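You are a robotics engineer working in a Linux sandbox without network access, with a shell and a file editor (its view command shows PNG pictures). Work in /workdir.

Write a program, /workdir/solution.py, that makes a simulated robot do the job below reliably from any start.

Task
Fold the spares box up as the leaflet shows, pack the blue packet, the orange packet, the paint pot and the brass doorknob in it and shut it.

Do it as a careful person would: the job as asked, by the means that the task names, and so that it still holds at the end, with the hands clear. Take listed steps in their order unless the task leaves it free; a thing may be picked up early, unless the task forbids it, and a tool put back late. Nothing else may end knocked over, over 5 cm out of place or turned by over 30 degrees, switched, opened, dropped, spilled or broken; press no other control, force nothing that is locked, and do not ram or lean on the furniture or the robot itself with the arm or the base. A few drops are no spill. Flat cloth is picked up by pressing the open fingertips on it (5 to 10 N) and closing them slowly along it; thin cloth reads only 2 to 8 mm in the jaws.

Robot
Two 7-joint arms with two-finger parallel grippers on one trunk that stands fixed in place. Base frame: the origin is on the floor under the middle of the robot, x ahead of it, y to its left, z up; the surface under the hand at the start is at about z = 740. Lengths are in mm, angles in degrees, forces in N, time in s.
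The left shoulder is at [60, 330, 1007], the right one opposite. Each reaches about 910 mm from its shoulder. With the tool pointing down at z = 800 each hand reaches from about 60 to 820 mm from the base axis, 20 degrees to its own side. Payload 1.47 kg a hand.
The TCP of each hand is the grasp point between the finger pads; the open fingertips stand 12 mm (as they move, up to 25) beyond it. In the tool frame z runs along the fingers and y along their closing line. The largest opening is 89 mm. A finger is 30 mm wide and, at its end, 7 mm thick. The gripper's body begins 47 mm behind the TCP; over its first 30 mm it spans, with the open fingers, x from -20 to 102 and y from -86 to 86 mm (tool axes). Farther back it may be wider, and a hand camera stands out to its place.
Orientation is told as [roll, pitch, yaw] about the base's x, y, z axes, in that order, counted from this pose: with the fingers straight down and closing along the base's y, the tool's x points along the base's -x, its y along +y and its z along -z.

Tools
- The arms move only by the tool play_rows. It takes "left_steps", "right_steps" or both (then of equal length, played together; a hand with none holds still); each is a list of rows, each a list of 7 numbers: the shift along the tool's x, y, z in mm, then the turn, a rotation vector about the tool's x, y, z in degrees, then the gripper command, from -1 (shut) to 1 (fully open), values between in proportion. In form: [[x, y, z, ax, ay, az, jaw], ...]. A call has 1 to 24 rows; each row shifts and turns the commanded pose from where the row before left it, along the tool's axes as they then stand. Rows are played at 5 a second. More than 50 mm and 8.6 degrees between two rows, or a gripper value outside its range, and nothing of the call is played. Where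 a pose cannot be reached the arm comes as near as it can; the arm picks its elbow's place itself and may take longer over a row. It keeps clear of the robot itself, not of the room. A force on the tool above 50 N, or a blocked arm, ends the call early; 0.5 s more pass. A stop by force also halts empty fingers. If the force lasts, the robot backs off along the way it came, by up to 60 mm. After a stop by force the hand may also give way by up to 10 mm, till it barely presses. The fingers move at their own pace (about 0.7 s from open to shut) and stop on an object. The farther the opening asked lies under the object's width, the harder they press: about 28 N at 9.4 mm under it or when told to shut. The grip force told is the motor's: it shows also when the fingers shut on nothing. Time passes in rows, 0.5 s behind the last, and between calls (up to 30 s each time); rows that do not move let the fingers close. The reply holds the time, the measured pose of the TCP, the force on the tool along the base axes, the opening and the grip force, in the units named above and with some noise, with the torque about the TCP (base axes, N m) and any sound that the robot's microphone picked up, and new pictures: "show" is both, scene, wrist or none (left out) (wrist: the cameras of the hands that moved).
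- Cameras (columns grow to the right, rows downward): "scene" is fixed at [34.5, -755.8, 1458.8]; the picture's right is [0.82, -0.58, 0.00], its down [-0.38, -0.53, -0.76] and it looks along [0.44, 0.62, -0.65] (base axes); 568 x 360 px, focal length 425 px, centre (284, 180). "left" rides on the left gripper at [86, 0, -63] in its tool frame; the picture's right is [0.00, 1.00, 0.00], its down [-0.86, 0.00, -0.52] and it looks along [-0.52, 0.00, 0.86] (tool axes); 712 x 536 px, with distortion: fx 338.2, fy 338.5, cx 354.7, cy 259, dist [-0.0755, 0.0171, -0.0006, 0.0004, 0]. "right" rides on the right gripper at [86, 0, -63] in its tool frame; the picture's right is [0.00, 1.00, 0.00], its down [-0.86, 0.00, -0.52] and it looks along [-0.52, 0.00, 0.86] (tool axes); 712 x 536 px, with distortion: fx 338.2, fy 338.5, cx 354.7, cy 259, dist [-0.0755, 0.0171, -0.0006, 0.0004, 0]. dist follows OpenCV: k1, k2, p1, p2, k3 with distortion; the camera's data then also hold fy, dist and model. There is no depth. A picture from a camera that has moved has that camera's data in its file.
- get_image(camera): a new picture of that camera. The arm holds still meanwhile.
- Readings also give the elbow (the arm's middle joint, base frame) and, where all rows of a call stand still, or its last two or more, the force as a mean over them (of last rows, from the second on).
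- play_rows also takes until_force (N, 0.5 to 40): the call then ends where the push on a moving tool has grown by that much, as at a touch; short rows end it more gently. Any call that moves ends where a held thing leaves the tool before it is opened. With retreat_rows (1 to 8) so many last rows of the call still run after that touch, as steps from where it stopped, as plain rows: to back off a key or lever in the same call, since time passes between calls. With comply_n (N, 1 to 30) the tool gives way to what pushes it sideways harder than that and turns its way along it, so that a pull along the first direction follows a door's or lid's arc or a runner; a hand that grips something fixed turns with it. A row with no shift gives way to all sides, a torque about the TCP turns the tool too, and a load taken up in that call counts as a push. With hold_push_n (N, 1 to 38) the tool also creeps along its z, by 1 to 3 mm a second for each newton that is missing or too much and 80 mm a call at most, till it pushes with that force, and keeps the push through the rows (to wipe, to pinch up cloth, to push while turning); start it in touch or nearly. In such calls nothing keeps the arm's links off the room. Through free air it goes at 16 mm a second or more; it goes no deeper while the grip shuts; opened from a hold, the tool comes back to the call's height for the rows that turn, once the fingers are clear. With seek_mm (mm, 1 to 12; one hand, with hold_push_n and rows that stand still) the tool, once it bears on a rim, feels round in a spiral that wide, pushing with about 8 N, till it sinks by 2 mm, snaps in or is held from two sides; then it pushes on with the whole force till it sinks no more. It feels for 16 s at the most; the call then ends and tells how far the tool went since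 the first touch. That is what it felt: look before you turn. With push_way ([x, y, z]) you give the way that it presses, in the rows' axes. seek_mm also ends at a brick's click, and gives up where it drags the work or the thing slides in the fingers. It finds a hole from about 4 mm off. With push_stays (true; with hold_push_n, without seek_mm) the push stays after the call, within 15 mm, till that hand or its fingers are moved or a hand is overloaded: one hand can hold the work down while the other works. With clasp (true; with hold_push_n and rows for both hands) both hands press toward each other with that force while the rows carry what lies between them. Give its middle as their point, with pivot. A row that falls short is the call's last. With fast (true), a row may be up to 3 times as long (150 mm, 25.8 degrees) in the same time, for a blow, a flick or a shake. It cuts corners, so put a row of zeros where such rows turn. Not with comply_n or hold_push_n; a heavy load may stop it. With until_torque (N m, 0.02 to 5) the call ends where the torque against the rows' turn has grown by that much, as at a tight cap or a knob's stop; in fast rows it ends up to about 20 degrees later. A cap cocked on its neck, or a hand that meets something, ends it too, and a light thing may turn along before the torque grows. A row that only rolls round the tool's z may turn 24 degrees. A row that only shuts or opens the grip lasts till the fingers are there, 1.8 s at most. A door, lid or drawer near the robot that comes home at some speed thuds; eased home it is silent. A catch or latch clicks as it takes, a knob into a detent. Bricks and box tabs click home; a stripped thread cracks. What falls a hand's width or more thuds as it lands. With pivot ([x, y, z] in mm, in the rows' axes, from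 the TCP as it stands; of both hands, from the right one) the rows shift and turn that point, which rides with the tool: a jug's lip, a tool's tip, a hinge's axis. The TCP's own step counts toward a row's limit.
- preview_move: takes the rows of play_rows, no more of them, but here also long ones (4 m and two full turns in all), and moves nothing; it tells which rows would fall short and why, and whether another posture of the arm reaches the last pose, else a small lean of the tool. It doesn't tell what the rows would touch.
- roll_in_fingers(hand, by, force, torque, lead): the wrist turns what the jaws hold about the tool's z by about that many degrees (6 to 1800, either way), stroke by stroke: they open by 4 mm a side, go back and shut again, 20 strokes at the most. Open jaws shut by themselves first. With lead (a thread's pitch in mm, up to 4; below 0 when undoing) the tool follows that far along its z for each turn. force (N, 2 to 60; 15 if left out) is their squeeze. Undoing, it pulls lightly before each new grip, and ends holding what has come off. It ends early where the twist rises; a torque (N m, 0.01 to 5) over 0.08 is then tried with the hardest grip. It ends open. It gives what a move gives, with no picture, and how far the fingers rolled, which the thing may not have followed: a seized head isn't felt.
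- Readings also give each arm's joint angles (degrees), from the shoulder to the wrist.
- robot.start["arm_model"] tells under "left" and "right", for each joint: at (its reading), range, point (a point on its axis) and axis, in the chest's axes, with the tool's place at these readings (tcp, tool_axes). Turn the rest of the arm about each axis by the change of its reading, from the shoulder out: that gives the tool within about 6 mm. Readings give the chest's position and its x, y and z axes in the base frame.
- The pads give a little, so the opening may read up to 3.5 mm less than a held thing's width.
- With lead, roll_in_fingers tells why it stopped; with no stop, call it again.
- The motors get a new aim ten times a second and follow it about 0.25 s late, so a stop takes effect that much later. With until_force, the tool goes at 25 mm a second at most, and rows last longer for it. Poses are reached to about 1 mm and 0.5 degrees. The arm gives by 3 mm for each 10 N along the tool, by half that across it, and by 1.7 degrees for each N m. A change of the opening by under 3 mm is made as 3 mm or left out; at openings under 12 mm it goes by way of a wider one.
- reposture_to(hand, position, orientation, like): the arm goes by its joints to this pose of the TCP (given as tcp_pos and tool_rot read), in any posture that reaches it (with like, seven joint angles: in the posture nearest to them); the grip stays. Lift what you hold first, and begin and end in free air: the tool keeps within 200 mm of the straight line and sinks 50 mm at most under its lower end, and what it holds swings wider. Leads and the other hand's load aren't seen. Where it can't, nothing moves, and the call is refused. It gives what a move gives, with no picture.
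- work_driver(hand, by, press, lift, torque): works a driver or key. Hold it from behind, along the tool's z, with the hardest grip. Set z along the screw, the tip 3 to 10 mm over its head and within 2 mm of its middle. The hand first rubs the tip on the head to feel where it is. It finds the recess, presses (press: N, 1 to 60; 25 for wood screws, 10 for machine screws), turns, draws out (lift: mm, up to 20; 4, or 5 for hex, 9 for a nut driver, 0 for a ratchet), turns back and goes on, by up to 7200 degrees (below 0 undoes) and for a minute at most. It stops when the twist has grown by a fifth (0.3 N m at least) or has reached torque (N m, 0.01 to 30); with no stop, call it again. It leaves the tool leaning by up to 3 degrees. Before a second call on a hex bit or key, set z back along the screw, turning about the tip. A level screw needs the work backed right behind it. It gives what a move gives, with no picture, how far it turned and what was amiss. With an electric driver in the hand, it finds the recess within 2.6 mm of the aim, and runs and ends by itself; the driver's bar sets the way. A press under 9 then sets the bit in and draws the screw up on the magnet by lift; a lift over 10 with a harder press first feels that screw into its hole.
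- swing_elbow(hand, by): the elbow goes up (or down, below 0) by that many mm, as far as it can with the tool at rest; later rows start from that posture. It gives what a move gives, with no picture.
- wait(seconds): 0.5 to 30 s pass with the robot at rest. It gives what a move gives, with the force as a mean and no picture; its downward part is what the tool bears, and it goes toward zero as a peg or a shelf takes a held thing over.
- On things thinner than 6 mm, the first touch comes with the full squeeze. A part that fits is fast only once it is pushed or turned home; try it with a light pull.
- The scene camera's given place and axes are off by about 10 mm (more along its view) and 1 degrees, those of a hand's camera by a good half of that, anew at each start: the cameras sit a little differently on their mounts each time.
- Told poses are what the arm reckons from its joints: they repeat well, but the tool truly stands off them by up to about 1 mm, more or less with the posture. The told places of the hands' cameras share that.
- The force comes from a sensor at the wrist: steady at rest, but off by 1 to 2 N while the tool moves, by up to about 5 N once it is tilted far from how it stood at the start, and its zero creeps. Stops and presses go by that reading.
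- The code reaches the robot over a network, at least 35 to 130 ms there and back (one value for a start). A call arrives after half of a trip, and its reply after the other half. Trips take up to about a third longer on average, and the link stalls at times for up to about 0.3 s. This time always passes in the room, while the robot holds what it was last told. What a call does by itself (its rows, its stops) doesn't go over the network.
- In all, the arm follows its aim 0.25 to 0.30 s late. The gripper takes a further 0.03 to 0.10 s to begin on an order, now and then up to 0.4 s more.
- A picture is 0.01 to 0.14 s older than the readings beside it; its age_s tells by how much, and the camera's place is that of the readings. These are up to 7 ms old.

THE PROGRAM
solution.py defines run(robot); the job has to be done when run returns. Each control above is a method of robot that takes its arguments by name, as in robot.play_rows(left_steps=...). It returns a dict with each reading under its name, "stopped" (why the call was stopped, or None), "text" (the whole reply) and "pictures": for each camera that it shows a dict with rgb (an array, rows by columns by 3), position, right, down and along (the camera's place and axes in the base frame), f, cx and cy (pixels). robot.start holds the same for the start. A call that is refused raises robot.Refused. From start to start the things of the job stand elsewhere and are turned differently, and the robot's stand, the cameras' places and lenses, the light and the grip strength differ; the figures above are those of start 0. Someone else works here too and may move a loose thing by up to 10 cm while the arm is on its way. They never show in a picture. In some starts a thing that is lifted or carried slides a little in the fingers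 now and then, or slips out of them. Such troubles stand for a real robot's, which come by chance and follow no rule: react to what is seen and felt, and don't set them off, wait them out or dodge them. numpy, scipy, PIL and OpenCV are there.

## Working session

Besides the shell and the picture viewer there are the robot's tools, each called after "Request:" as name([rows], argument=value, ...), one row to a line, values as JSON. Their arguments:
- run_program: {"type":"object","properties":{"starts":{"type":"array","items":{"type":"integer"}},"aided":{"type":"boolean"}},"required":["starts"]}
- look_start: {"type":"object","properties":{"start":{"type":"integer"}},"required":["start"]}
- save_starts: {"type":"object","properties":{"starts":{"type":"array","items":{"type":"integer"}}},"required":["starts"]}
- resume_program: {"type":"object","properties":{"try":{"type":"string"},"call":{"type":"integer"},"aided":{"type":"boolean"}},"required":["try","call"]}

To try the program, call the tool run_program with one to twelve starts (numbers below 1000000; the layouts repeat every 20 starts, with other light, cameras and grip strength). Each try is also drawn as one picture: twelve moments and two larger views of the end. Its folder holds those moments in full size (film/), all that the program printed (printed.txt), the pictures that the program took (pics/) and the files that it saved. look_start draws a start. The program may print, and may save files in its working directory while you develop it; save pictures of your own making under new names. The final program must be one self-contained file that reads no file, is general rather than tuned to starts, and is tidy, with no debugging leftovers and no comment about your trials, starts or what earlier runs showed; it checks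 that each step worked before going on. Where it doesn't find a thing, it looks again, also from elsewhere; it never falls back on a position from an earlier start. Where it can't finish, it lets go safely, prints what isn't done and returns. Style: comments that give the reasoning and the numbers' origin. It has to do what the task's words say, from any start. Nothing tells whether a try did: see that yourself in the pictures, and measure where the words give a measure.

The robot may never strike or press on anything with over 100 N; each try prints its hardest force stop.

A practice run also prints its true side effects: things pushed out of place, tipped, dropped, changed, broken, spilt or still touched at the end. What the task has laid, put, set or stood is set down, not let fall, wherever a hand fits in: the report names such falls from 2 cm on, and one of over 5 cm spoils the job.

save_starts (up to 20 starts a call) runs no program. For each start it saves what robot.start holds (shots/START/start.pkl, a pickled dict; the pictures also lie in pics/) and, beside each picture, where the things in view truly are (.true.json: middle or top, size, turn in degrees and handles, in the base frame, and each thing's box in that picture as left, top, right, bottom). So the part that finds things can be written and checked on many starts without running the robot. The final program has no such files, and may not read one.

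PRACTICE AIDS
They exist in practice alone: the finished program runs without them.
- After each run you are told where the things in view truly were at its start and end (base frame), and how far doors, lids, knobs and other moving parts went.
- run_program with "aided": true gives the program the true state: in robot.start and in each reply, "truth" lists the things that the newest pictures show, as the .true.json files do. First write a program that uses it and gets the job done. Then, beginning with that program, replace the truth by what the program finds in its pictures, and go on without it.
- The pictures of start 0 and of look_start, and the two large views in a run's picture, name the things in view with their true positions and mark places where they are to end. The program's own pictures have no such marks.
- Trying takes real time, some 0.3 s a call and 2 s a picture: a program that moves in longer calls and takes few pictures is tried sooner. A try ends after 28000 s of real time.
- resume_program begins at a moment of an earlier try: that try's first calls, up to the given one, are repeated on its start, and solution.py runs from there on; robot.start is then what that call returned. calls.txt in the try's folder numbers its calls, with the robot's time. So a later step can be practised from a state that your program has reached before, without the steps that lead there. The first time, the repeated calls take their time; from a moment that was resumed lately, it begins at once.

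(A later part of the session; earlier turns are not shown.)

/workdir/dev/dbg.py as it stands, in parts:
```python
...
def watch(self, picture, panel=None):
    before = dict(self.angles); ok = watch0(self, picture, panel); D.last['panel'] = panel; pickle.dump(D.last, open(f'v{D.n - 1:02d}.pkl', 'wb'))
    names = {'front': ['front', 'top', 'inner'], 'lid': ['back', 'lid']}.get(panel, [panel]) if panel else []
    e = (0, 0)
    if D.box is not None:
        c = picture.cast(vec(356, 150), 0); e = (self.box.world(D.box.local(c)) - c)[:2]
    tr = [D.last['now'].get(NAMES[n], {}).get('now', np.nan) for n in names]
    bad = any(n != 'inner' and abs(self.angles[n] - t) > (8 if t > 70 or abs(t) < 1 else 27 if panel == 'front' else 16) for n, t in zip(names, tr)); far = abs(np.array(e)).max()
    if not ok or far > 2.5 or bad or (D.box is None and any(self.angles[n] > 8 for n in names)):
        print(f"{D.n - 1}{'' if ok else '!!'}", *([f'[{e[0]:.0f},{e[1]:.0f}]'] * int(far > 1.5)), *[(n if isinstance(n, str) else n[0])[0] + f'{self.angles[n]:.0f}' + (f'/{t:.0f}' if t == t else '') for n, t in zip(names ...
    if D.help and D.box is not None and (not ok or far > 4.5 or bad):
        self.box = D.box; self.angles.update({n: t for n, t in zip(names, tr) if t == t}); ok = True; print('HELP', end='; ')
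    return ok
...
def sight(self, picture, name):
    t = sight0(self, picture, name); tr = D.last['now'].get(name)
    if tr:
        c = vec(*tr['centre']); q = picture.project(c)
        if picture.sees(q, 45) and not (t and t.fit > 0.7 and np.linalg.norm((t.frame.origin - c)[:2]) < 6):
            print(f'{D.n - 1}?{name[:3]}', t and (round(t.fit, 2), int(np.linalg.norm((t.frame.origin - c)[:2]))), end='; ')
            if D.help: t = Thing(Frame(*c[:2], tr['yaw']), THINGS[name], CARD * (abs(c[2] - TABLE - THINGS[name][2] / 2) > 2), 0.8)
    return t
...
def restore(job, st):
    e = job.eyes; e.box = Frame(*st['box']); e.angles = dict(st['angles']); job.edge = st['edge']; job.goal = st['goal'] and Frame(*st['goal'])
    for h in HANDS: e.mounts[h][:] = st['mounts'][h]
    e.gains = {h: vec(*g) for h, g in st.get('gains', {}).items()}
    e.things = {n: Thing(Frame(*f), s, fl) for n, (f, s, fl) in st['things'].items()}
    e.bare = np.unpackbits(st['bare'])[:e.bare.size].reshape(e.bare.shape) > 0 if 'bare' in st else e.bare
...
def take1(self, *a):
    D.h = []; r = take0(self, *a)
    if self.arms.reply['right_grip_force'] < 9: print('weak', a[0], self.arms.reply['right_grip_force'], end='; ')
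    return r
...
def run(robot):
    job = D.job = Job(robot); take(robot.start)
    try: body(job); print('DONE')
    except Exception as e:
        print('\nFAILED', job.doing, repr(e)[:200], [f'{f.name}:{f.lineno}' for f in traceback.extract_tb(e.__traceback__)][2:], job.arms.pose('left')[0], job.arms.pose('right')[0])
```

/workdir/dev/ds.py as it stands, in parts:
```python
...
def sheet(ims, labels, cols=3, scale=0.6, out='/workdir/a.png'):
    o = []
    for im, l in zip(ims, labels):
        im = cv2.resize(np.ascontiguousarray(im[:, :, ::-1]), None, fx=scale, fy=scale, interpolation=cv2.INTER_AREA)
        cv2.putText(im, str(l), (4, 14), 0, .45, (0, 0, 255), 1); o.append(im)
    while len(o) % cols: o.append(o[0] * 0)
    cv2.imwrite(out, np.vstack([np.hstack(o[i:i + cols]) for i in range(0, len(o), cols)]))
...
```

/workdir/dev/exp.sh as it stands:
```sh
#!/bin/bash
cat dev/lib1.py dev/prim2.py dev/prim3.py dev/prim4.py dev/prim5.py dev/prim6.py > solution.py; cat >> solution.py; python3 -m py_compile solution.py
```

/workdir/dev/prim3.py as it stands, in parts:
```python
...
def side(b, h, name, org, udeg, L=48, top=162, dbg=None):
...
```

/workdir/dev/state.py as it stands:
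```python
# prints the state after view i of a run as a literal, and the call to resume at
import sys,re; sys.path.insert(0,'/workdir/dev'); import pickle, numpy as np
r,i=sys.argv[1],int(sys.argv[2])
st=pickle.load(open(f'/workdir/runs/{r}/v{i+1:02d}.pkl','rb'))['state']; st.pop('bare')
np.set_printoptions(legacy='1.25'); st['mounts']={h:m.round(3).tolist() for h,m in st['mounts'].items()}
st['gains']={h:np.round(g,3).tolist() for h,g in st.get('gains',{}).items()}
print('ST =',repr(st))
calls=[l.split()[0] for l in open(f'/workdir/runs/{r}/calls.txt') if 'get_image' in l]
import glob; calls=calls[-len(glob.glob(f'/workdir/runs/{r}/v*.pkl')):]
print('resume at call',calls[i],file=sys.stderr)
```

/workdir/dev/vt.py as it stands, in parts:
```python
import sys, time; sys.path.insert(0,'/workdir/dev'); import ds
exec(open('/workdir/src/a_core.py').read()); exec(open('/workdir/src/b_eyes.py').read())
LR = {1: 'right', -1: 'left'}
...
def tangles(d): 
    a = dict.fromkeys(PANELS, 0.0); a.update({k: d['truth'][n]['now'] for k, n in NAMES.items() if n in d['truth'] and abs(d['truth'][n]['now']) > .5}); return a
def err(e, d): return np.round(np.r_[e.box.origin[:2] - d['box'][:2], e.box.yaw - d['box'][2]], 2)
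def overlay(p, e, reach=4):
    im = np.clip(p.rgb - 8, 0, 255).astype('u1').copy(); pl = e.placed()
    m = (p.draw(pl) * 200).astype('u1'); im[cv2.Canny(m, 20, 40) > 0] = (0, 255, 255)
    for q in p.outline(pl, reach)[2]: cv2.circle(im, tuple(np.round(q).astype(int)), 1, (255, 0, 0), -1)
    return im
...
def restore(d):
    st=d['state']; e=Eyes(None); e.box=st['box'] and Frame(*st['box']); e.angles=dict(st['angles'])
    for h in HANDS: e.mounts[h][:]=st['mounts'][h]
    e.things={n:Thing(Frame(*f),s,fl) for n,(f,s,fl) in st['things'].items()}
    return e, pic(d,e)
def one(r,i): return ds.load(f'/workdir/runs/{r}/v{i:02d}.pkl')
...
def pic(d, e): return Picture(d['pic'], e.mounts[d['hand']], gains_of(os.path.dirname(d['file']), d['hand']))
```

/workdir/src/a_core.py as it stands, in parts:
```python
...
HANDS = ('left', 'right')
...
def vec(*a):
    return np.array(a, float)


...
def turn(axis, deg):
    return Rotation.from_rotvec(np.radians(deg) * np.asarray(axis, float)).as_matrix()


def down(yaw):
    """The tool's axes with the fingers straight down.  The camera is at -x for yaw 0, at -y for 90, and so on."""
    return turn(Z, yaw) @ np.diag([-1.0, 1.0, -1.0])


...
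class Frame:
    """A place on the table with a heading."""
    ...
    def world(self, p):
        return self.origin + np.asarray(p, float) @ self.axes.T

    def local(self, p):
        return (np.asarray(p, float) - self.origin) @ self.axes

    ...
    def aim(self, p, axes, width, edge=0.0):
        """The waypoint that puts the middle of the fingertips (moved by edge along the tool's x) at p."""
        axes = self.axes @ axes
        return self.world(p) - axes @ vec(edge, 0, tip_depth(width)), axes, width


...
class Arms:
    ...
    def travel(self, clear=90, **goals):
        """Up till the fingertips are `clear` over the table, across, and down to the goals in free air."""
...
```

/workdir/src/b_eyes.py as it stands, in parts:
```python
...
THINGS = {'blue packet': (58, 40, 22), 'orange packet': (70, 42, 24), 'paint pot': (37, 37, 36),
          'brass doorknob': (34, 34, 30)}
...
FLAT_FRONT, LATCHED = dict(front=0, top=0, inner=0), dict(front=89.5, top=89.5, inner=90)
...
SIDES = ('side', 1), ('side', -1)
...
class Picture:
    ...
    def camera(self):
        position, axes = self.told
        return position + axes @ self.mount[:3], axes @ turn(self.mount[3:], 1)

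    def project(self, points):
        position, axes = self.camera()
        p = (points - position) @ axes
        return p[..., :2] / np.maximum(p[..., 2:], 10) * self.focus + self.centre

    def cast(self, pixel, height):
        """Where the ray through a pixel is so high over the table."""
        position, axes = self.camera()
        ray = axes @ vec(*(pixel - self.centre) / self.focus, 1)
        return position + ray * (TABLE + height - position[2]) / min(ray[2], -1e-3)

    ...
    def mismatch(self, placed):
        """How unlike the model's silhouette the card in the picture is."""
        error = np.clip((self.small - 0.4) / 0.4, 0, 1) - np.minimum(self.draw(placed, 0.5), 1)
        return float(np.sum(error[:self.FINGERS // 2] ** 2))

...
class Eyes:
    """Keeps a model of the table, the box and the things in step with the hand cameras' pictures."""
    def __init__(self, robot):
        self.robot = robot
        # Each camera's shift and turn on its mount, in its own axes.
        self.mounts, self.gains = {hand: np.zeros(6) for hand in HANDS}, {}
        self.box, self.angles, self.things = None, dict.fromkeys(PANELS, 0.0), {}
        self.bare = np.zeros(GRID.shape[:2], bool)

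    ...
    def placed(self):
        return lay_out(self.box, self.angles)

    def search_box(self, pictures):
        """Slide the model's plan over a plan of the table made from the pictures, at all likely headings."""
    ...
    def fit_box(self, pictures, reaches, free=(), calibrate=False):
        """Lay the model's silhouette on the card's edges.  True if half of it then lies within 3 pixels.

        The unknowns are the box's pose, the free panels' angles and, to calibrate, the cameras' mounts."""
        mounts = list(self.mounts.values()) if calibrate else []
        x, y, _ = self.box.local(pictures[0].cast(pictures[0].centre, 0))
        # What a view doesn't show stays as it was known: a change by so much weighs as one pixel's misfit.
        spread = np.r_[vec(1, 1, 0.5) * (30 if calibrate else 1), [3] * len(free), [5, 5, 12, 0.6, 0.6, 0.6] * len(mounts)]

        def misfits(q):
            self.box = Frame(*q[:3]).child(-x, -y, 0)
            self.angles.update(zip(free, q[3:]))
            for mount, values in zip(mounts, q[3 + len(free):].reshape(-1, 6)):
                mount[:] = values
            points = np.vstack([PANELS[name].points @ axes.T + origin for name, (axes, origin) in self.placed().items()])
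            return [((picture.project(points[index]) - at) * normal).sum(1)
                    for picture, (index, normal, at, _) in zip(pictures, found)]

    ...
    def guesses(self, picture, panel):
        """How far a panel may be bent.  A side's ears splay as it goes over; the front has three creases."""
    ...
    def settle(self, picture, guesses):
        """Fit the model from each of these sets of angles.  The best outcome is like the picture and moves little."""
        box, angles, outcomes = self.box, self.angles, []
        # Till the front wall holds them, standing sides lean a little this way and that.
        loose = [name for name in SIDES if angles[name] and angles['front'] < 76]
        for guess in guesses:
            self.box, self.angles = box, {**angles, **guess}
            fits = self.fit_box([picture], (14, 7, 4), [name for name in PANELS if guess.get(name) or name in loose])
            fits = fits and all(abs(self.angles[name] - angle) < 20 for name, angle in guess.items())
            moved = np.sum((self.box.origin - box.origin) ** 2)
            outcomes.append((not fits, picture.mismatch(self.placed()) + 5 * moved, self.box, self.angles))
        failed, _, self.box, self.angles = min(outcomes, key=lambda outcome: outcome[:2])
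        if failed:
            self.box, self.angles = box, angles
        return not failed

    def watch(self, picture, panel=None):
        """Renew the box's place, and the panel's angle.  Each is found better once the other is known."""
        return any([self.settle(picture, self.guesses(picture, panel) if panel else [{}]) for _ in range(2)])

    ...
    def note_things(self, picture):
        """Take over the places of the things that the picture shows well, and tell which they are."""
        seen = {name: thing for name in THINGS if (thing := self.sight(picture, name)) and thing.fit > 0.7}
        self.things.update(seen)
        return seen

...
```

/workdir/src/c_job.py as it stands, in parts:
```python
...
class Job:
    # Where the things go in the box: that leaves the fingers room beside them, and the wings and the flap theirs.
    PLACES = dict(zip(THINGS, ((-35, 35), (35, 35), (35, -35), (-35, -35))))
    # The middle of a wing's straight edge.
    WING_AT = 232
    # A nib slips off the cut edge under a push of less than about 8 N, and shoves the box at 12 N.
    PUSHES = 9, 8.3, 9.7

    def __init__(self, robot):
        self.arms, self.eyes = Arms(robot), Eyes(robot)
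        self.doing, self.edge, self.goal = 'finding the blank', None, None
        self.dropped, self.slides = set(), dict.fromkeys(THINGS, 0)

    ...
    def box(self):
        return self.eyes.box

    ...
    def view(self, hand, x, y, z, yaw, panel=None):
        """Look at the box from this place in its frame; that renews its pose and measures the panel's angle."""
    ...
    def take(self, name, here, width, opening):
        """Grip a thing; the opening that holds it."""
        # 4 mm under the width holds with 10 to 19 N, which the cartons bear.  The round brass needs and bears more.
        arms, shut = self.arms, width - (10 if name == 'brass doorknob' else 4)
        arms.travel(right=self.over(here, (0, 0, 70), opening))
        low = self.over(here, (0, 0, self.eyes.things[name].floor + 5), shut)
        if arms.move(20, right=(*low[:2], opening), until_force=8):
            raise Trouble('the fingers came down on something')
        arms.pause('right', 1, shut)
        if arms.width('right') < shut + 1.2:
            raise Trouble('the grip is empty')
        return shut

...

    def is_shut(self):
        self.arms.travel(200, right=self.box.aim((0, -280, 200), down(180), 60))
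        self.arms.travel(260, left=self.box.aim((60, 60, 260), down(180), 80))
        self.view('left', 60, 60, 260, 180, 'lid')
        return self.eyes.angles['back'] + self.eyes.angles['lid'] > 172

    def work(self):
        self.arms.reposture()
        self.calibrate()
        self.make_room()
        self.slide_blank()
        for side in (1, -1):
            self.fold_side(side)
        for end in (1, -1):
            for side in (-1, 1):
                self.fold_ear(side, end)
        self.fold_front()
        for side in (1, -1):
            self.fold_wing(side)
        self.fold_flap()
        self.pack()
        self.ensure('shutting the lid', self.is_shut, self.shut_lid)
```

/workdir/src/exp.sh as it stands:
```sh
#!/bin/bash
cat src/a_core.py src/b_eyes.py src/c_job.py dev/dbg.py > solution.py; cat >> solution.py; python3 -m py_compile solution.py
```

View /workdir/a.png

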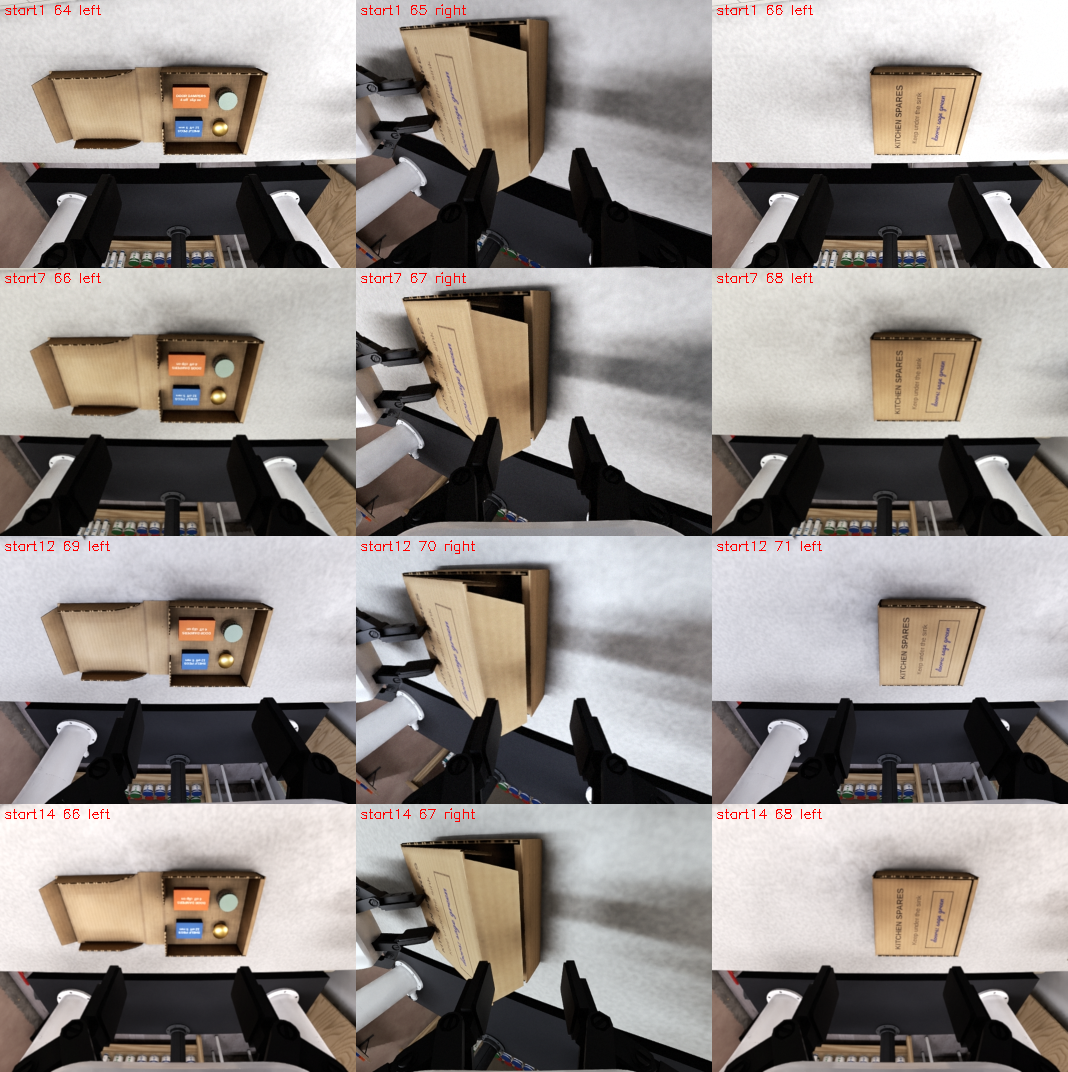

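```bash
cd /workdir && cp src/b_eyes.py dev/b_eyes_v2.py && cp src/c_job.py dev/c_job_v2.py && python3 - <<'E'
import re
p='src/b_eyes.py'; s=open(p).read()
s=s.replace("axes @ turn(self.mount[3:], 1)","axes @ turn(self.mount[3:6], 1)")
s=s.replace("""        # Each camera's shift and turn on its mount, in its own axes.
        self.mounts, self.gains = {hand: np.zeros(6) for hand in HANDS}, {}""","""        # Each camera's shift and turn on its mount, in its own axes, and the pixels by which its blur widens card.
        self.mounts, self.gains = {hand: np.zeros(7) for hand in HANDS}, {}""")
s=s.replace("""        spread = np.r_[vec(1, 1, 0.5) * (30 if calibrate else 1), [3] * len(free), [5, 5, 12, 0.6, 0.6, 0.6] * len(mounts)]
""","""        spread = np.r_[vec(1, 1, 0.5) * (30 if calibrate else 1), [3] * len(free),
                       [5, 5, 12, 0.6, 0.6, 0.6, 1] * len(mounts)]
""")
s=s.replace("q[3 + len(free):].reshape(-1, 6)","q[3 + len(free):].reshape(-1, 7)")
s=s.replace("""[((picture.project(points[index]) - at) * normal).sum(1)
""","""[((picture.project(points[index]) - at) * normal).sum(1) + picture.mount[6]
""")
open(p,'w').write(s)
p='src/c_job.py'; s=open(p).read()
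s=s.replace("""        self.arms.travel(260, left=self.box.aim((60, 60, 260), down(180), 80))
        self.view('left', 60, 60, 260, 180, 'lid')
        return self.eyes.angles['back'] + self.eyes.angles['lid'] > 172""","""        self.arms.travel(260, left=self.box.aim((0, 60, 260), down(180), 80))
        picture = self.view('left', 0, 60, 260, 180, 'lid')
        return self.eyes.angles['back'] + self.eyes.angles['lid'] > 172 and not self.eyes.note_things(picture)""")
open(p,'w').write(s)
E
sed -i 's/for h in HANDS: e.mounts\[h\]\[:\]=st\[.mounts.\]\[h\]/for h in HANDS: e.mounts[h][:len(st["mounts"][h])]=st["mounts"][h]/' dev/vt.py
sed -i "s/for h in HANDS: e.mounts\[h\]\[:\] = st\['mounts'\]\[h\]/for h in HANDS: e.mounts[h][:len(st['mounts'][h])] = st['mounts'][h]/" dev/dbg.py
cat > dev/recal.py <<'E'
exec(open('/workdir/dev/vt.py').read())
np.set_printoptions(suppress=True, linewidth=200)
import os
if os.environ.get('OLD'): exec(open('/workdir/dev/b_eyes_v2.py').read())
for r in sys.argv[1:]:
    D=ds.run(r); e=Eyes(None); P=[pic(d,e) for d in D[:12]]
    e.search_box(P[:2]); e.fit_box(P[:2],(16,8)); ok=e.fit_box(P[2:12],(24,12,6,4),calibrate=True)
    out=[f"cal {ok} {err(e,D[2])} bias {[round(m[-1],1) for m in e.mounts.values()]}"]; es=[]
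    for i,d in enumerate(D):
        if 'panel' not in d: continue
        if np.linalg.norm(err(e,d))>12 or abs(err(e,d)[2])>2: e.box=Frame(*(vec(*d['box'])+(4,-3,1.5)))
        p=pic(d,e); tag=d['panel']; ta=tangles(d)
        ok=e.watch(p,tag)
        names={'front':['front','top'],'lid':['back','lid']}.get(tag,[tag]) if tag else []
        c=p.cast(vec(356,150),0); tb=Frame(*d['box']); le=(e.box.world(tb.local(c))-c)[:2]; es.append(le)
        isbad=not ok or abs(le).max()>2 or any(abs(e.angles[n]-ta[n])>6 for n in names if ta[n]>=0 and n!='top')
        if isbad: out.append(f"{i}{d['hand'][0]}{'' if ok else '!!'} {le[0]:.1f},{le[1]:.1f}"+''.join(f" {(n if isinstance(n,str) else n[0])[:2]} {e.angles[n]:.0f}/{ta[n]:.0f}" for n in names))
        if tag=='front' and e.angles['front']>76: e.angles.update(LATCHED|dict.fromkeys(SIDES,90))
    print(r,'rms',np.sqrt(np.mean(np.square(es),0)).round(2),' | '.join(out),flush=True)
E
(OLD=1 python3 dev/recal.py 062_start14 062_start12 062_start1 062_start7 061_start9 > /tmp/old.txt &  python3 dev/recal.py 062_start14 062_start12 062_start1 062_start7 061_start9 > /tmp/new.txt; wait); cat /tmp/old.txt; echo; cat /tmp/new.txt
```

```text
062_start14 rms [0.7  1.69] cal True [-0.96 -0.48 -0.26] bias [np.float64(-0.2), np.float64(0.6)] | 27r -0.4,2.0 | 36r -1.5,2.9 ea -41/-39 | 37r -2.0,2.6 ea 103/92 | 39r -0.3,1.1 ea 99/90 | 41r -0.5,2.3 fr 49/0 to 55/48 | 42r -0.5,3.4 fr 87/0 to 80/94 | 48l 0.1,-3.0 fl 64/66 | 61r -1.0,2.1 | 68l -0.8,-2.2 ba 87/87 li 9/92
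062_start12 rms [0.93 1.15] cal True [ 1.23 -0.32  0.25] bias [np.float64(-0.1), np.float64(-0.3)] | 37r 0.5,1.0 ea 99/91 | 39r 1.0,0.2 ea 98/91 | 40r 2.4,0.1 fr 0/0 to 0/0 | 41r 1.7,1.1 fr 41/0 to 74/56 | 42r 2.1,2.1 fr 88/0 to 81/94 | 48l 0.8,-2.1 fl 65/66 | 71l -0.0,-2.2 ba 86/87 li 90/93
062_start1 rms [0.88 1.05] cal True [-0.1  -0.34  0.03] bias [np.float64(-0.1), np.float64(0.3)] | 35r -1.4,1.1 ea 98/91 | 37r -0.9,0.1 ea 96/89 | 39r 0.2,2.2 fr 46/0 to 55/56 | 40r 0.4,3.2 fr 87/0 to 80/92 | 55r -2.0,0.4 | 66l 0.2,-1.8 ba 86/87 li 17/92
062_start7 rms [1.02 0.83] cal True [-0.82 -0.46  0.01] bias [np.float64(-0.0), np.float64(0.5)] | 41r -0.2,-0.4 fr 48/0 to 68/56 | 42r -0.4,-0.0 fr 89/0 to 80/90 | 66l -2.1,-0.1 ba 0/0 li -0/0 | 68l -1.9,-0.5 ba 87/87 li 9/93

062_start14 rms [0.63 1.14] cal True [-1.02 -0.19 -0.26] bias [np.float64(-1.6), np.float64(-1.6)] | 41r -0.2,1.2 fr 47/0 to 71/48 | 42r -0.0,2.0 fr 89/0 to 80/94 | 48l 0.1,-2.5 fl 64/66 | 68l 0.9,-2.4 ba 85/87 li 25/92
062_start12 rms [1.14 0.98] cal True [ 1.31 -0.6   0.26] bias [np.float64(-0.8), np.float64(-1.1)] | 40r 2.7,0.1 fr 0/0 to 0/0 | 41r 2.0,0.5 fr 41/0 to 76/56 | 42r 2.5,1.1 fr 89/0 to 80/94 | 71l 0.8,-2.1 ba 86/87 li 7/93
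062_start1 rms [0.81 0.88] cal True [-0.04 -0.54  0.07] bias [np.float64(-1.0), np.float64(-1.0)] | 39r 0.5,1.4 fr 40/0 to 76/56 | 40r 0.7,2.3 fr 88/0 to 81/92 | 66l 1.5,-1.6 ba 86/87 li 11/92
062_start7 rms [1.06 0.79] cal True [-0.79 -0.43  0.01] bias [np.float64(0.1), np.float64(0.5)] | 37r -1.1,-0.4 ea 99/91 | 41r -0.4,-0.2 fr 47/0 to 68/56 | 42r -0.6,0.3 fr 89/0 to 80/90 | 66l -2.2,-0.1 ba -0/0 li 0/0 | 68l -1.9,-0.5 ba 87/87 li 21/93Traceback (most recent call last):
  File "/workdir/dev/recal.py", line 7, in <module>
    e.search_box(P[:2]); e.fit_box(P[:2],(16,8)); ok=e.fit_box(P[2:12],(24,12,6,4),calibrate=True)
                         ~~~~~~~~~^^^^^^^^^^^^^^
  File "<string>", line 343, in fit_box
AttributeError: 'NoneType' object has no attribute 'local'
Traceback (most recent call last):
  File "/workdir/dev/recal.py", line 7, in <module>
    e.search_box(P[:2]); e.fit_box(P[:2],(16,8)); ok=e.fit_box(P[2:12],(24,12,6,4),calibrate=True)
                         ~~~~~~~~~^^^^^^^^^^^^^^
  File "<string>", line 343, in fit_box
AttributeError: 'NoneType' object has no attribute 'local'
```

```bash
cd /workdir && python3 - <<'E'
p='src/c_job.py'; s=open(p).read()
s=s.replace("""        # 4 mm under the width holds with 10 to 19 N, which the cartons bear.  The round brass needs and bears more.
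        arms, shut = self.arms, width - (10 if name == 'brass doorknob' else 4)
""","""        arms, shut = self.arms, width - self.SQUEEZE[name]
""")
s=s.replace("""    # The middle of a wing's straight edge.
""","""    # Each millimetre under a thing's width grips with 3 N.  Cartons bear little; round things need and bear more.
    SQUEEZE = dict(zip(THINGS, (4, 4, 6, 10)))
    # The middle of a wing's straight edge.
""")
open(p,'w').write(s)
p='dev/dbg.py'; s=open(p).read()
s=s.replace("bad = any(n != 'inner' and abs(self.angles[n] - t) >","bad = any(n not in ('inner', 'top') and abs(self.angles[n] - t) >")
s=s.replace("< 9: print('weak'","< 7: print('weak'")
s=s.replace("t.fit > 0.7 and np","t.fit > (0.7 if picture.camera()[0][2] < 1050 else 0.5) and np")
open(p,'w').write(s)
E
echo "" | src/exp.sh
```

```text
(no output)
```

Request:
run_program(starts=[2], aided=true)

```text
start 2: the program ran to its end; ended at 767 s after 396 calls; force stops 0; side effects: none; picture: runs/063_start2/film.png
truly, at the start (base frame, mm): spares box middle [411.0, 221.0, 741.0], turned 12.0 degrees; blue packet middle [433.0, -122.0, 751.0], turned -156.0 degrees; spares box inside top [411.0, 223.0, 743.0], turned 12.0 degrees; orange packet middle [338.0, -240.0, 752.0], turned 81.0 degrees; paint pot middle [261.0, -43.0, 758.0], turned 67.0 degrees; brass doorknob middle [339.0, -99.0, 755.0], turned -16.0 degrees; spares box front wall middle [435.0, 108.0, 741.0], turned to -0.0 degrees (shut 90.0, open 0.0); spares box left side middle [303.0, 198.0, 741.0], turned to 0.0 degrees (shut 90.0, open 0.0); spares box right side middle [520.0, 244.0, 741.0], turned to 0.0 degrees (shut 90.0, open 0.0); spares box back wall middle [388.0, 334.0, 741.0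], turned to -0.0 degrees (shut 90.0, open 0.0); spares box wall top middle [440.0, 81.0, 741.0], turned to -0.0 degrees (shut 90.0, open 0.0); spares box inner wall middle [446.0, 54.0, 741.0], turned to 0.0 degrees (shut 90.0, open 0.0); spares box left front ear middle [327.0, 83.0, 741.0], turned to -0.0 degrees (shut 90.0, open 0.0); spares box right front ear middle [543.0, 129.0, 741.0], turned to -0.0 degrees (shut 90.0, open 0.0); spares box left back ear middle [280.0, 311.0, 741.0], turned to 0.0 degrees (shut 90.0, open 0.0); spares box right back ear middle [496.0, 356.0, 741.0], turned to 0.0 degrees (shut 90.0, open 0.0)
truly, at the end (base frame, mm): spares box middle [376.0, -73.0, 741.0], turned -1.0 degrees; spares box inside top [376.0, -71.0, 743.0], turned -1.0 degrees; spares box lid middle [377.0, -65.0, 790.0], turned to 92.4 degrees (shut 90.0, open 0.0); spares box back wall middle [378.0, 20.0, 766.0], turned to 87.4 degrees (shut 90.0, open 0.0); spares box wall top middle [375.0, -161.0, 789.0], turned to 93.1 degrees (shut 90.0, open 0.0); spares box right back ear middle [437.0, 15.0, 765.0], turned to 89.4 degrees (shut 90.0, open 0.0); spares box left lid wing middle [296.0, -67.0, 771.0], turned to 95.7 degrees (shut 90.0, open 0.0); spares box right lid wing middle [456.0, -70.0, 771.0], turned to 98.1 degrees (shut 90.0, open 0.0); spares box front wall middle [375.0, -164.0, 766.0], turned to 89.4 degrees (shut 90.0, open 0.0); spares box lid flap middle [375.0, -153.0, 770.0], turned to 87.2 degrees (shut 90.0, open 0.0); spares box left side middle [291.0, -71.0, 766.0], turned to 91.5 degrees (shut 90.0, open 0.0); spares box inner wall middle [375.0, -157.0, 765.0], turned to 86.1 degrees (shut 90.0, open 0.0); spares box right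 side middle [463.0, -74.0, 766.0], turned to 90.0 degrees (shut 90.0, open 0.0); spares box right front ear middle [432.0, -162.0, 766.0], turned to 89.6 degrees (shut 90.0, open 0.0)
truly, parts that move: spares box front wall turns from 90 (shut) to 0 (open) degrees: -0 at the start, -0 to 90.5 on the way, 89.4 at the end; spares box left side turns from 90 (shut) to 0 (open) degrees: 0 at the start, 0 to 159 on the way, 91.5 at the end; spares box right side turns from 90 (shut) to 0 (open) degrees: 0 at the start, 0 to 158.5 on the way, 90 at the end; spares box back wall turns from 90 (shut) to 0 (open) degrees: -0 at the start, -0.1 to 90.5 on the way, 87.4 at the end; spares box wall top turns from 90 (shut) to 0 (open) degrees: -0 at the start, -0 to 98.1 on the way, 93.1 at the end; spares box inner wall turns from 90 (shut) to 0 (open) degrees: 0 at the start, 0 to 101 on the way, 86.1 at the end; spares box left front ear turns from 90 (shut) to 0 (open) degrees: -0 at the start, -72.5 to 158.7 on the way, 89.6 at the end; spares box right front ear turns from 90 (shut) to 0 (open) degrees: -0 at the start, -70.9 to 157.1 on the way, 89.6 at the end
cal 0.91 q 0.97 [-0.6  0.2] -0.0 n 12; making room for the blank: stopped in row 11 (right hand): the held thing left the tool; the commanded pose is now the measured one
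AGAIN making room for the blank; edge 186.0 n 25; at [374. -66.] 0.1; 32 [-1,3] s91/91; 40 e108/99; clickclick 71 [1,8] b96/87 l78/92; 71?blu None; 71?pai None; 71?bra None; DONE
```

```bash
cd /workdir && python3 - <<'E'
exec(open('/workdir/dev/vt.py').read())
d=one('063_start2',71); e,p=restore(d)
print(d['box'], d['state']['box'], {k:round(v) for k,v in e.angles.items()})
print({k:round(v) for k,v in tangles(d).items()})
ims=[]
for g in e.guesses(p,'lid'):
    e,p=restore(d); ok=e.settle(p,[g]); print(g,ok,e.quality,round(p.mismatch(e.placed())),err(e,d),{k:round(e.angles[k]) for k in ('back','lid','flap')})
    ims.append(overlay(p,e)[:330,200:560])
e,p=restore(d); e.box=Frame(*d['box']); e.angles=tangles(d); print(p.mismatch(e.placed())); ims.append(overlay(p,e)[:330,200:560])
ds.sheet(ims,range(9),3,1)
E
```

```text
(np.float64(376.37183063881724), np.float64(-72.62022267124563), np.float64(-0.9809587463622745)) (np.float64(375.6949444483702), np.float64(-64.97765249843074), np.float64(-0.7222702568951593)) {'base': 0, 'front': 90, 'top': 90, 'inner': 90, 'back': 0, 'lid': 0, 'flap': 64, ('tab', 1): 0, ('wing', 1): 100, ('side', 1): 90, ('ear', 1, -1): 96, ('ear', 1, 1): 93, ('tab', -1): 0, ('wing', -1): 97, ('side', -1): 90, ('ear', -1, -1): 108, ('ear', -1, 1): 93}
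{'base': 0, 'front': 89, 'top': 93, 'inner': 86, 'back': 87, 'lid': 92, 'flap': 87, ('tab', 1): 0, ('wing', 1): 98, ('side', 1): 90, ('ear', 1, -1): 90, ('ear', 1, 1): 89, ('tab', -1): 0, ('wing', -1): 96, ('side', -1): 92, ('ear', -1, -1): 90, ('ear', -1, 1): 90}
{'back': 90, 'lid': 84} True [(235, 302)] 754 [ 0.33  0.76 -0.19] {'back': 88, 'lid': 86, 'flap': 64}
{'back': 90, 'lid': 78} True [(222, 280)] 750 [ 0.41  7.56 -0.2 ] {'back': 96, 'lid': 78, 'flap': 64}
{'back': 84, 'lid': 84} True [(225, 274)] 764 [ 0.06  0.77 -0.18] {'back': 87, 'lid': 86, 'flap': 64}
{'back': 0, 'lid': 0} False [(151, 370)] 13926 [-0.68  7.64  0.26] {'back': 0, 'lid': 0, 'flap': 64}
{'back': 88, 'lid': 92, 'flap': 87} True [(197, 235)] 687 [ 0.21  0.76 -0.18] {'back': 87, 'lid': 90, 'flap': 87}
598.641845703125
```

View /workdir/a.png

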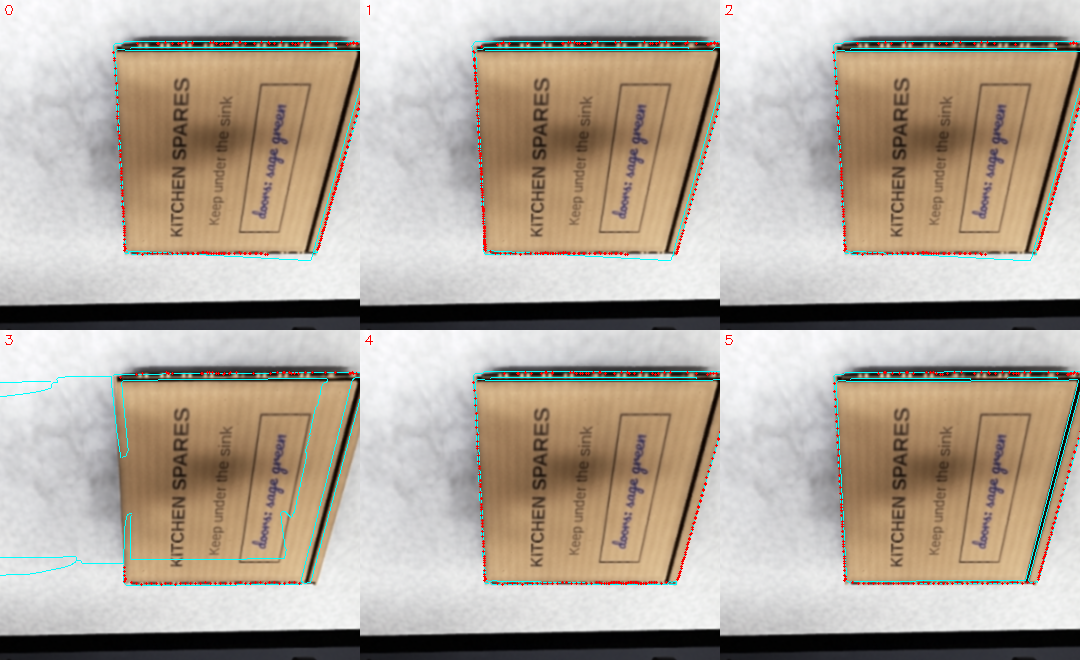

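```bash
cd /workdir && python3 - <<'E'
p='src/c_job.py'; s=open(p).read()
a=s.index("    def is_shut(self):"); b=s.index("    def work(self):")
s=s[:a]+'''    def is_shut(self):
        """From high up the lid is found wherever it stands.  A small gap under it only shows from the side."""
        def gap(*place):
            self.view('left', *place, 'lid')
            return 180 - self.eyes.angles['back'] - self.eyes.angles['lid']

        self.arms.travel(200, right=self.box.aim((0, -280, 200), down(180), 60))
        self.arms.travel(260, left=self.box.aim((0, 60, 260), down(180), 80))
        return gap(0, 60, 260, 180) < 20 and gap(100, -6, 205, 270) < 6

'''+s[b:]
open(p,'w').write(s)
E
python3 dev/state.py 063_start2 70 > /tmp/st.txt; tail -4 runs/063_start2/calls.txt | cut -c1-100; (cat /tmp/st.txt; cat <<'E'
def body(job):
    restore(job, ST); print(job.is_shut(), job.eyes.angles['back'], job.eyes.angles['lid'])
E
) | src/exp.sh
```

```text
393 761.0 s play_rows
394 766.2 s play_rows
395 767.2 s play_rows
396 767.3 s get_imageresume at call 382
```

Request:
resume_program(try="063_start2", call=396, aided=true)

```text
start 2: the program ran to its end; ended at 775 s after 6 calls; force stops 0; side effects: none; picture: runs/064_start2/film.png
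truly, at the start (base frame, mm): spares box middle [411.0, 221.0, 741.0], turned 12.0 degrees; blue packet middle [433.0, -122.0, 751.0], turned -156.0 degrees; spares box inside top [411.0, 223.0, 743.0], turned 12.0 degrees; orange packet middle [338.0, -240.0, 752.0], turned 81.0 degrees; paint pot middle [261.0, -43.0, 758.0], turned 67.0 degrees; brass doorknob middle [339.0, -99.0, 755.0], turned -16.0 degrees; spares box front wall middle [435.0, 108.0, 741.0], turned to -0.0 degrees (shut 90.0, open 0.0); spares box left side middle [303.0, 198.0, 741.0], turned to 0.0 degrees (shut 90.0, open 0.0); spares box right side middle [520.0, 244.0, 741.0], turned to 0.0 degrees (shut 90.0, open 0.0); spares box back wall middle [388.0, 334.0, 741.0], turned to -0.0 degrees (shut 90.0, open 0.0); spares box wall top middle [440.0, 81.0, 741.0], turned to -0.0 degrees (shut 90.0, open 0.0); spares box inner wall middle [446.0, 54.0, 741.0], turned to 0.0 degrees (shut 90.0, open 0.0); spares box left front ear middle [327.0, 83.0, 741.0], turned to -0.0 degrees (shut 90.0, open 0.0); spares box right front ear middle [543.0, 129.0, 741.0], turned to -0.0 degrees (shut 90.0, open 0.0); spares box left back ear middle [280.0, 311.0, 741.0], turned to 0.0 degrees (shut 90.0, open 0.0); spares box right back ear middle [496.0, 356.0, 741.0], turned to 0.0 degrees (shut 90.0, open 0.0)
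truly, at the end (base frame, mm): spares box middle [376.0, -73.0, 741.0], turned -1.0 degrees; spares box inside top [376.0, -71.0, 743.0], turned -1.0 degrees; spares box right lid wing middle [456.0, -70.0, 771.0], turned to 98.1 degrees (shut 90.0, open 0.0); spares box right side middle [463.0, -74.0, 766.0], turned to 90.0 degrees (shut 90.0, open 0.0); spares box lid middle [377.0, -65.0, 790.0], turned to 92.4 degrees (shut 90.0, open 0.0); spares box right back ear middle [437.0, 15.0, 765.0], turned to 89.4 degrees (shut 90.0, open 0.0); spares box wall top middle [375.0, -161.0, 789.0], turned to 93.1 degrees (shut 90.0, open 0.0); spares box right front ear middle [432.0, -162.0, 766.0], turned to 89.6 degrees (shut 90.0, open 0.0); spares box lid flap middle [375.0, -153.0, 770.0], turned to 87.2 degrees (shut 90.0, open 0.0); spares box inner wall middle [375.0, -157.0, 765.0], turned to 86.1 degrees (shut 90.0, open 0.0); spares box back wall middle [378.0, 20.0, 766.0], turned to 87.4 degrees (shut 90.0, open 0.0); spares box front wall middle [375.0, -164.0, 766.0], turned to 89.4 degrees (shut 90.0, open 0.0); spares box left lid wing middle [296.0, -67.0, 771.0], turned to 95.7 degrees (shut 90.0, open 0.0); spares box left side middle [291.0, -71.0, 766.0], turned to 91.5 degrees (shut 90.0, open 0.0); blue work shorts middle [862.0, -150.0, 743.0], its own corners (two of the hem, then the upper outer ends) [[1100.0, -467.0, 747.0], [1100.0, 167.0, 747.0], [620.0, 48.0, 747.0], [621.0, -345.0, 751.0]], the middle of its top edge [620.0, -150.0, 742.0], 100% lying open
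truly, parts that move: spares box front wall turns from 90 (shut) to 0 (open) degrees: -0 at the start, -0 to 90.5 on the way, 89.4 at the end; spares box left side turns from 90 (shut) to 0 (open) degrees: 0 at the start, 0 to 159 on the way, 91.5 at the end; spares box right side turns from 90 (shut) to 0 (open) degrees: 0 at the start, 0 to 158.5 on the way, 90 at the end; spares box back wall turns from 90 (shut) to 0 (open) degrees: -0 at the start, -0.1 to 90.5 on the way, 87.4 at the end; spares box wall top turns from 90 (shut) to 0 (open) degrees: -0 at the start, -0 to 98.1 on the way, 93.1 at the end; spares box inner wall turns from 90 (shut) to 0 (open) degrees: 0 at the start, 0 to 101 on the way, 86.1 at the end; spares box left front ear turns from 90 (shut) to 0 (open) degrees: -0 at the start, -72.5 to 158.7 on the way, 89.6 at the end; spares box right front ear turns from 90 (shut) to 0 (open) degrees: -0 at the start, -70.9 to 157.1 on the way, 89.6 at the end
0 [1,8] b96/87 l78/92; 1 [-0,5] b103/87 l75/92; True 102.5193998545536 75.25958315547886
DONE
```

```bash
cd /workdir && python3 - <<'E'
exec(open('/workdir/dev/vt.py').read())
d=one('064_start2',1); e,p=restore(d)
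print(d['box'], d['state']['box'])
ims=[]
for g in e.guesses(p,'lid')+[dict(back=88,lid=84,flap=87)]:
    e,p=restore(d); ok=e.settle(p,[g]); print(g,ok,e.quality,round(p.mismatch(e.placed())),err(e,d),{k:round(e.angles[k]) for k in ('back','lid','flap')})
    ims.append(overlay(p,e)[:330])
e,p=restore(d); e.box=Frame(*d['box']); e.angles=tangles(d)
for l in (92,90,88,86,84,80,76): e.angles['lid']=l; print(l,round(p.mismatch(e.placed())),end='; ')
ds.sheet(ims,range(9),3,.6)
E
```

```text
(np.float64(376.3778161213488), np.float64(-72.65101673708386), np.float64(-0.9246768135972405)) (np.float64(376.97448342643315), np.float64(-64.86260722770506), np.float64(-1.2198615337375955))
{'back': 90, 'lid': 84} True [(219, 235)] 762 [-0.5   5.65 -0.26] {'back': 103, 'lid': 75, 'flap': 64}
{'back': 90, 'lid': 78} True [(215, 261)] 1033 [-0.59  5.54 -0.21] {'back': 92, 'lid': 82, 'flap': 64}
{'back': 0, 'lid': 0} True [(158, 180)] 3159 [-0.6   1.18 -0.31] {'back': 0, 'lid': 0, 'flap': 64}
{'back': 0, 'lid': 0} True [(158, 180)] 3159 [-0.6   1.18 -0.31] {'back': 0, 'lid': 0, 'flap': 64}
{'back': 88, 'lid': 92, 'flap': 87} True [(199, 201)] 736 [-0.61  1.17 -0.18] {'back': 87, 'lid': 92, 'flap': 87}
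{'back': 88, 'lid': 84, 'flap': 87} True [(218, 235)] 767 [-0.56  5.65 -0.26] {'back': 103, 'lid': 75, 'flap': 87}
92 767; 90 826; 88 992; 86 1272; 84 1542; 80 1958; 76 2372; 
```

View /workdir/a.png

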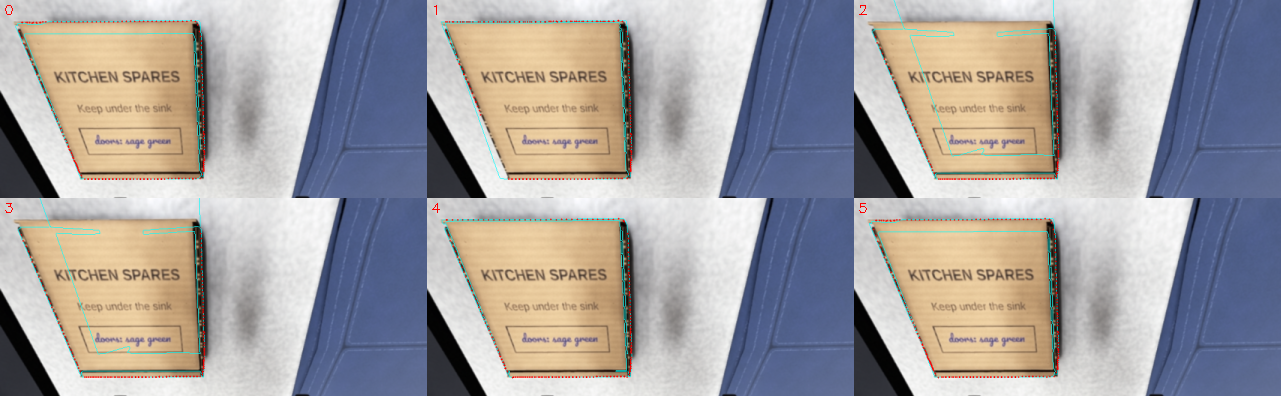

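```bash
cd /workdir && python3 - <<'E'
p='src/b_eyes.py'; s=open(p).read()
s=s.replace("""            fits = fits and all(abs(self.angles[name] - angle) < 20 for name, angle in guess.items())
""","""            # The ears keep the back wall from leaning in.
            fits &= all(abs(self.angles[name] - angle) < 20 for name, angle in guess.items()) and self.angles['back'] < 93
""")
open(p,'w').write(s)
p='dev/dbg.py'; s=open(p).read()
s=s.replace("    if tr:\n        c = vec","    if tr and 'shut' not in D.job.doing:\n        c = vec")
open(p,'w').write(s)
E
python3 - <<'E'
exec(open('/workdir/dev/vt.py').read())
for r,i in (('063_start2',71),('064_start2',1)):
    d=one(r,i); e,p=restore(d); print(e.watch(p,'lid'),err(e,d),{k:round(e.angles[k]) for k in ('back','lid','flap')})
E
echo "" | src/exp.sh
```

```text
True [ 0.06  0.78 -0.18] {'back': 87, 'lid': 89, 'flap': 87}
True [-0.63  1.17 -0.2 ] {'back': 87, 'lid': 92, 'flap': 87}
```

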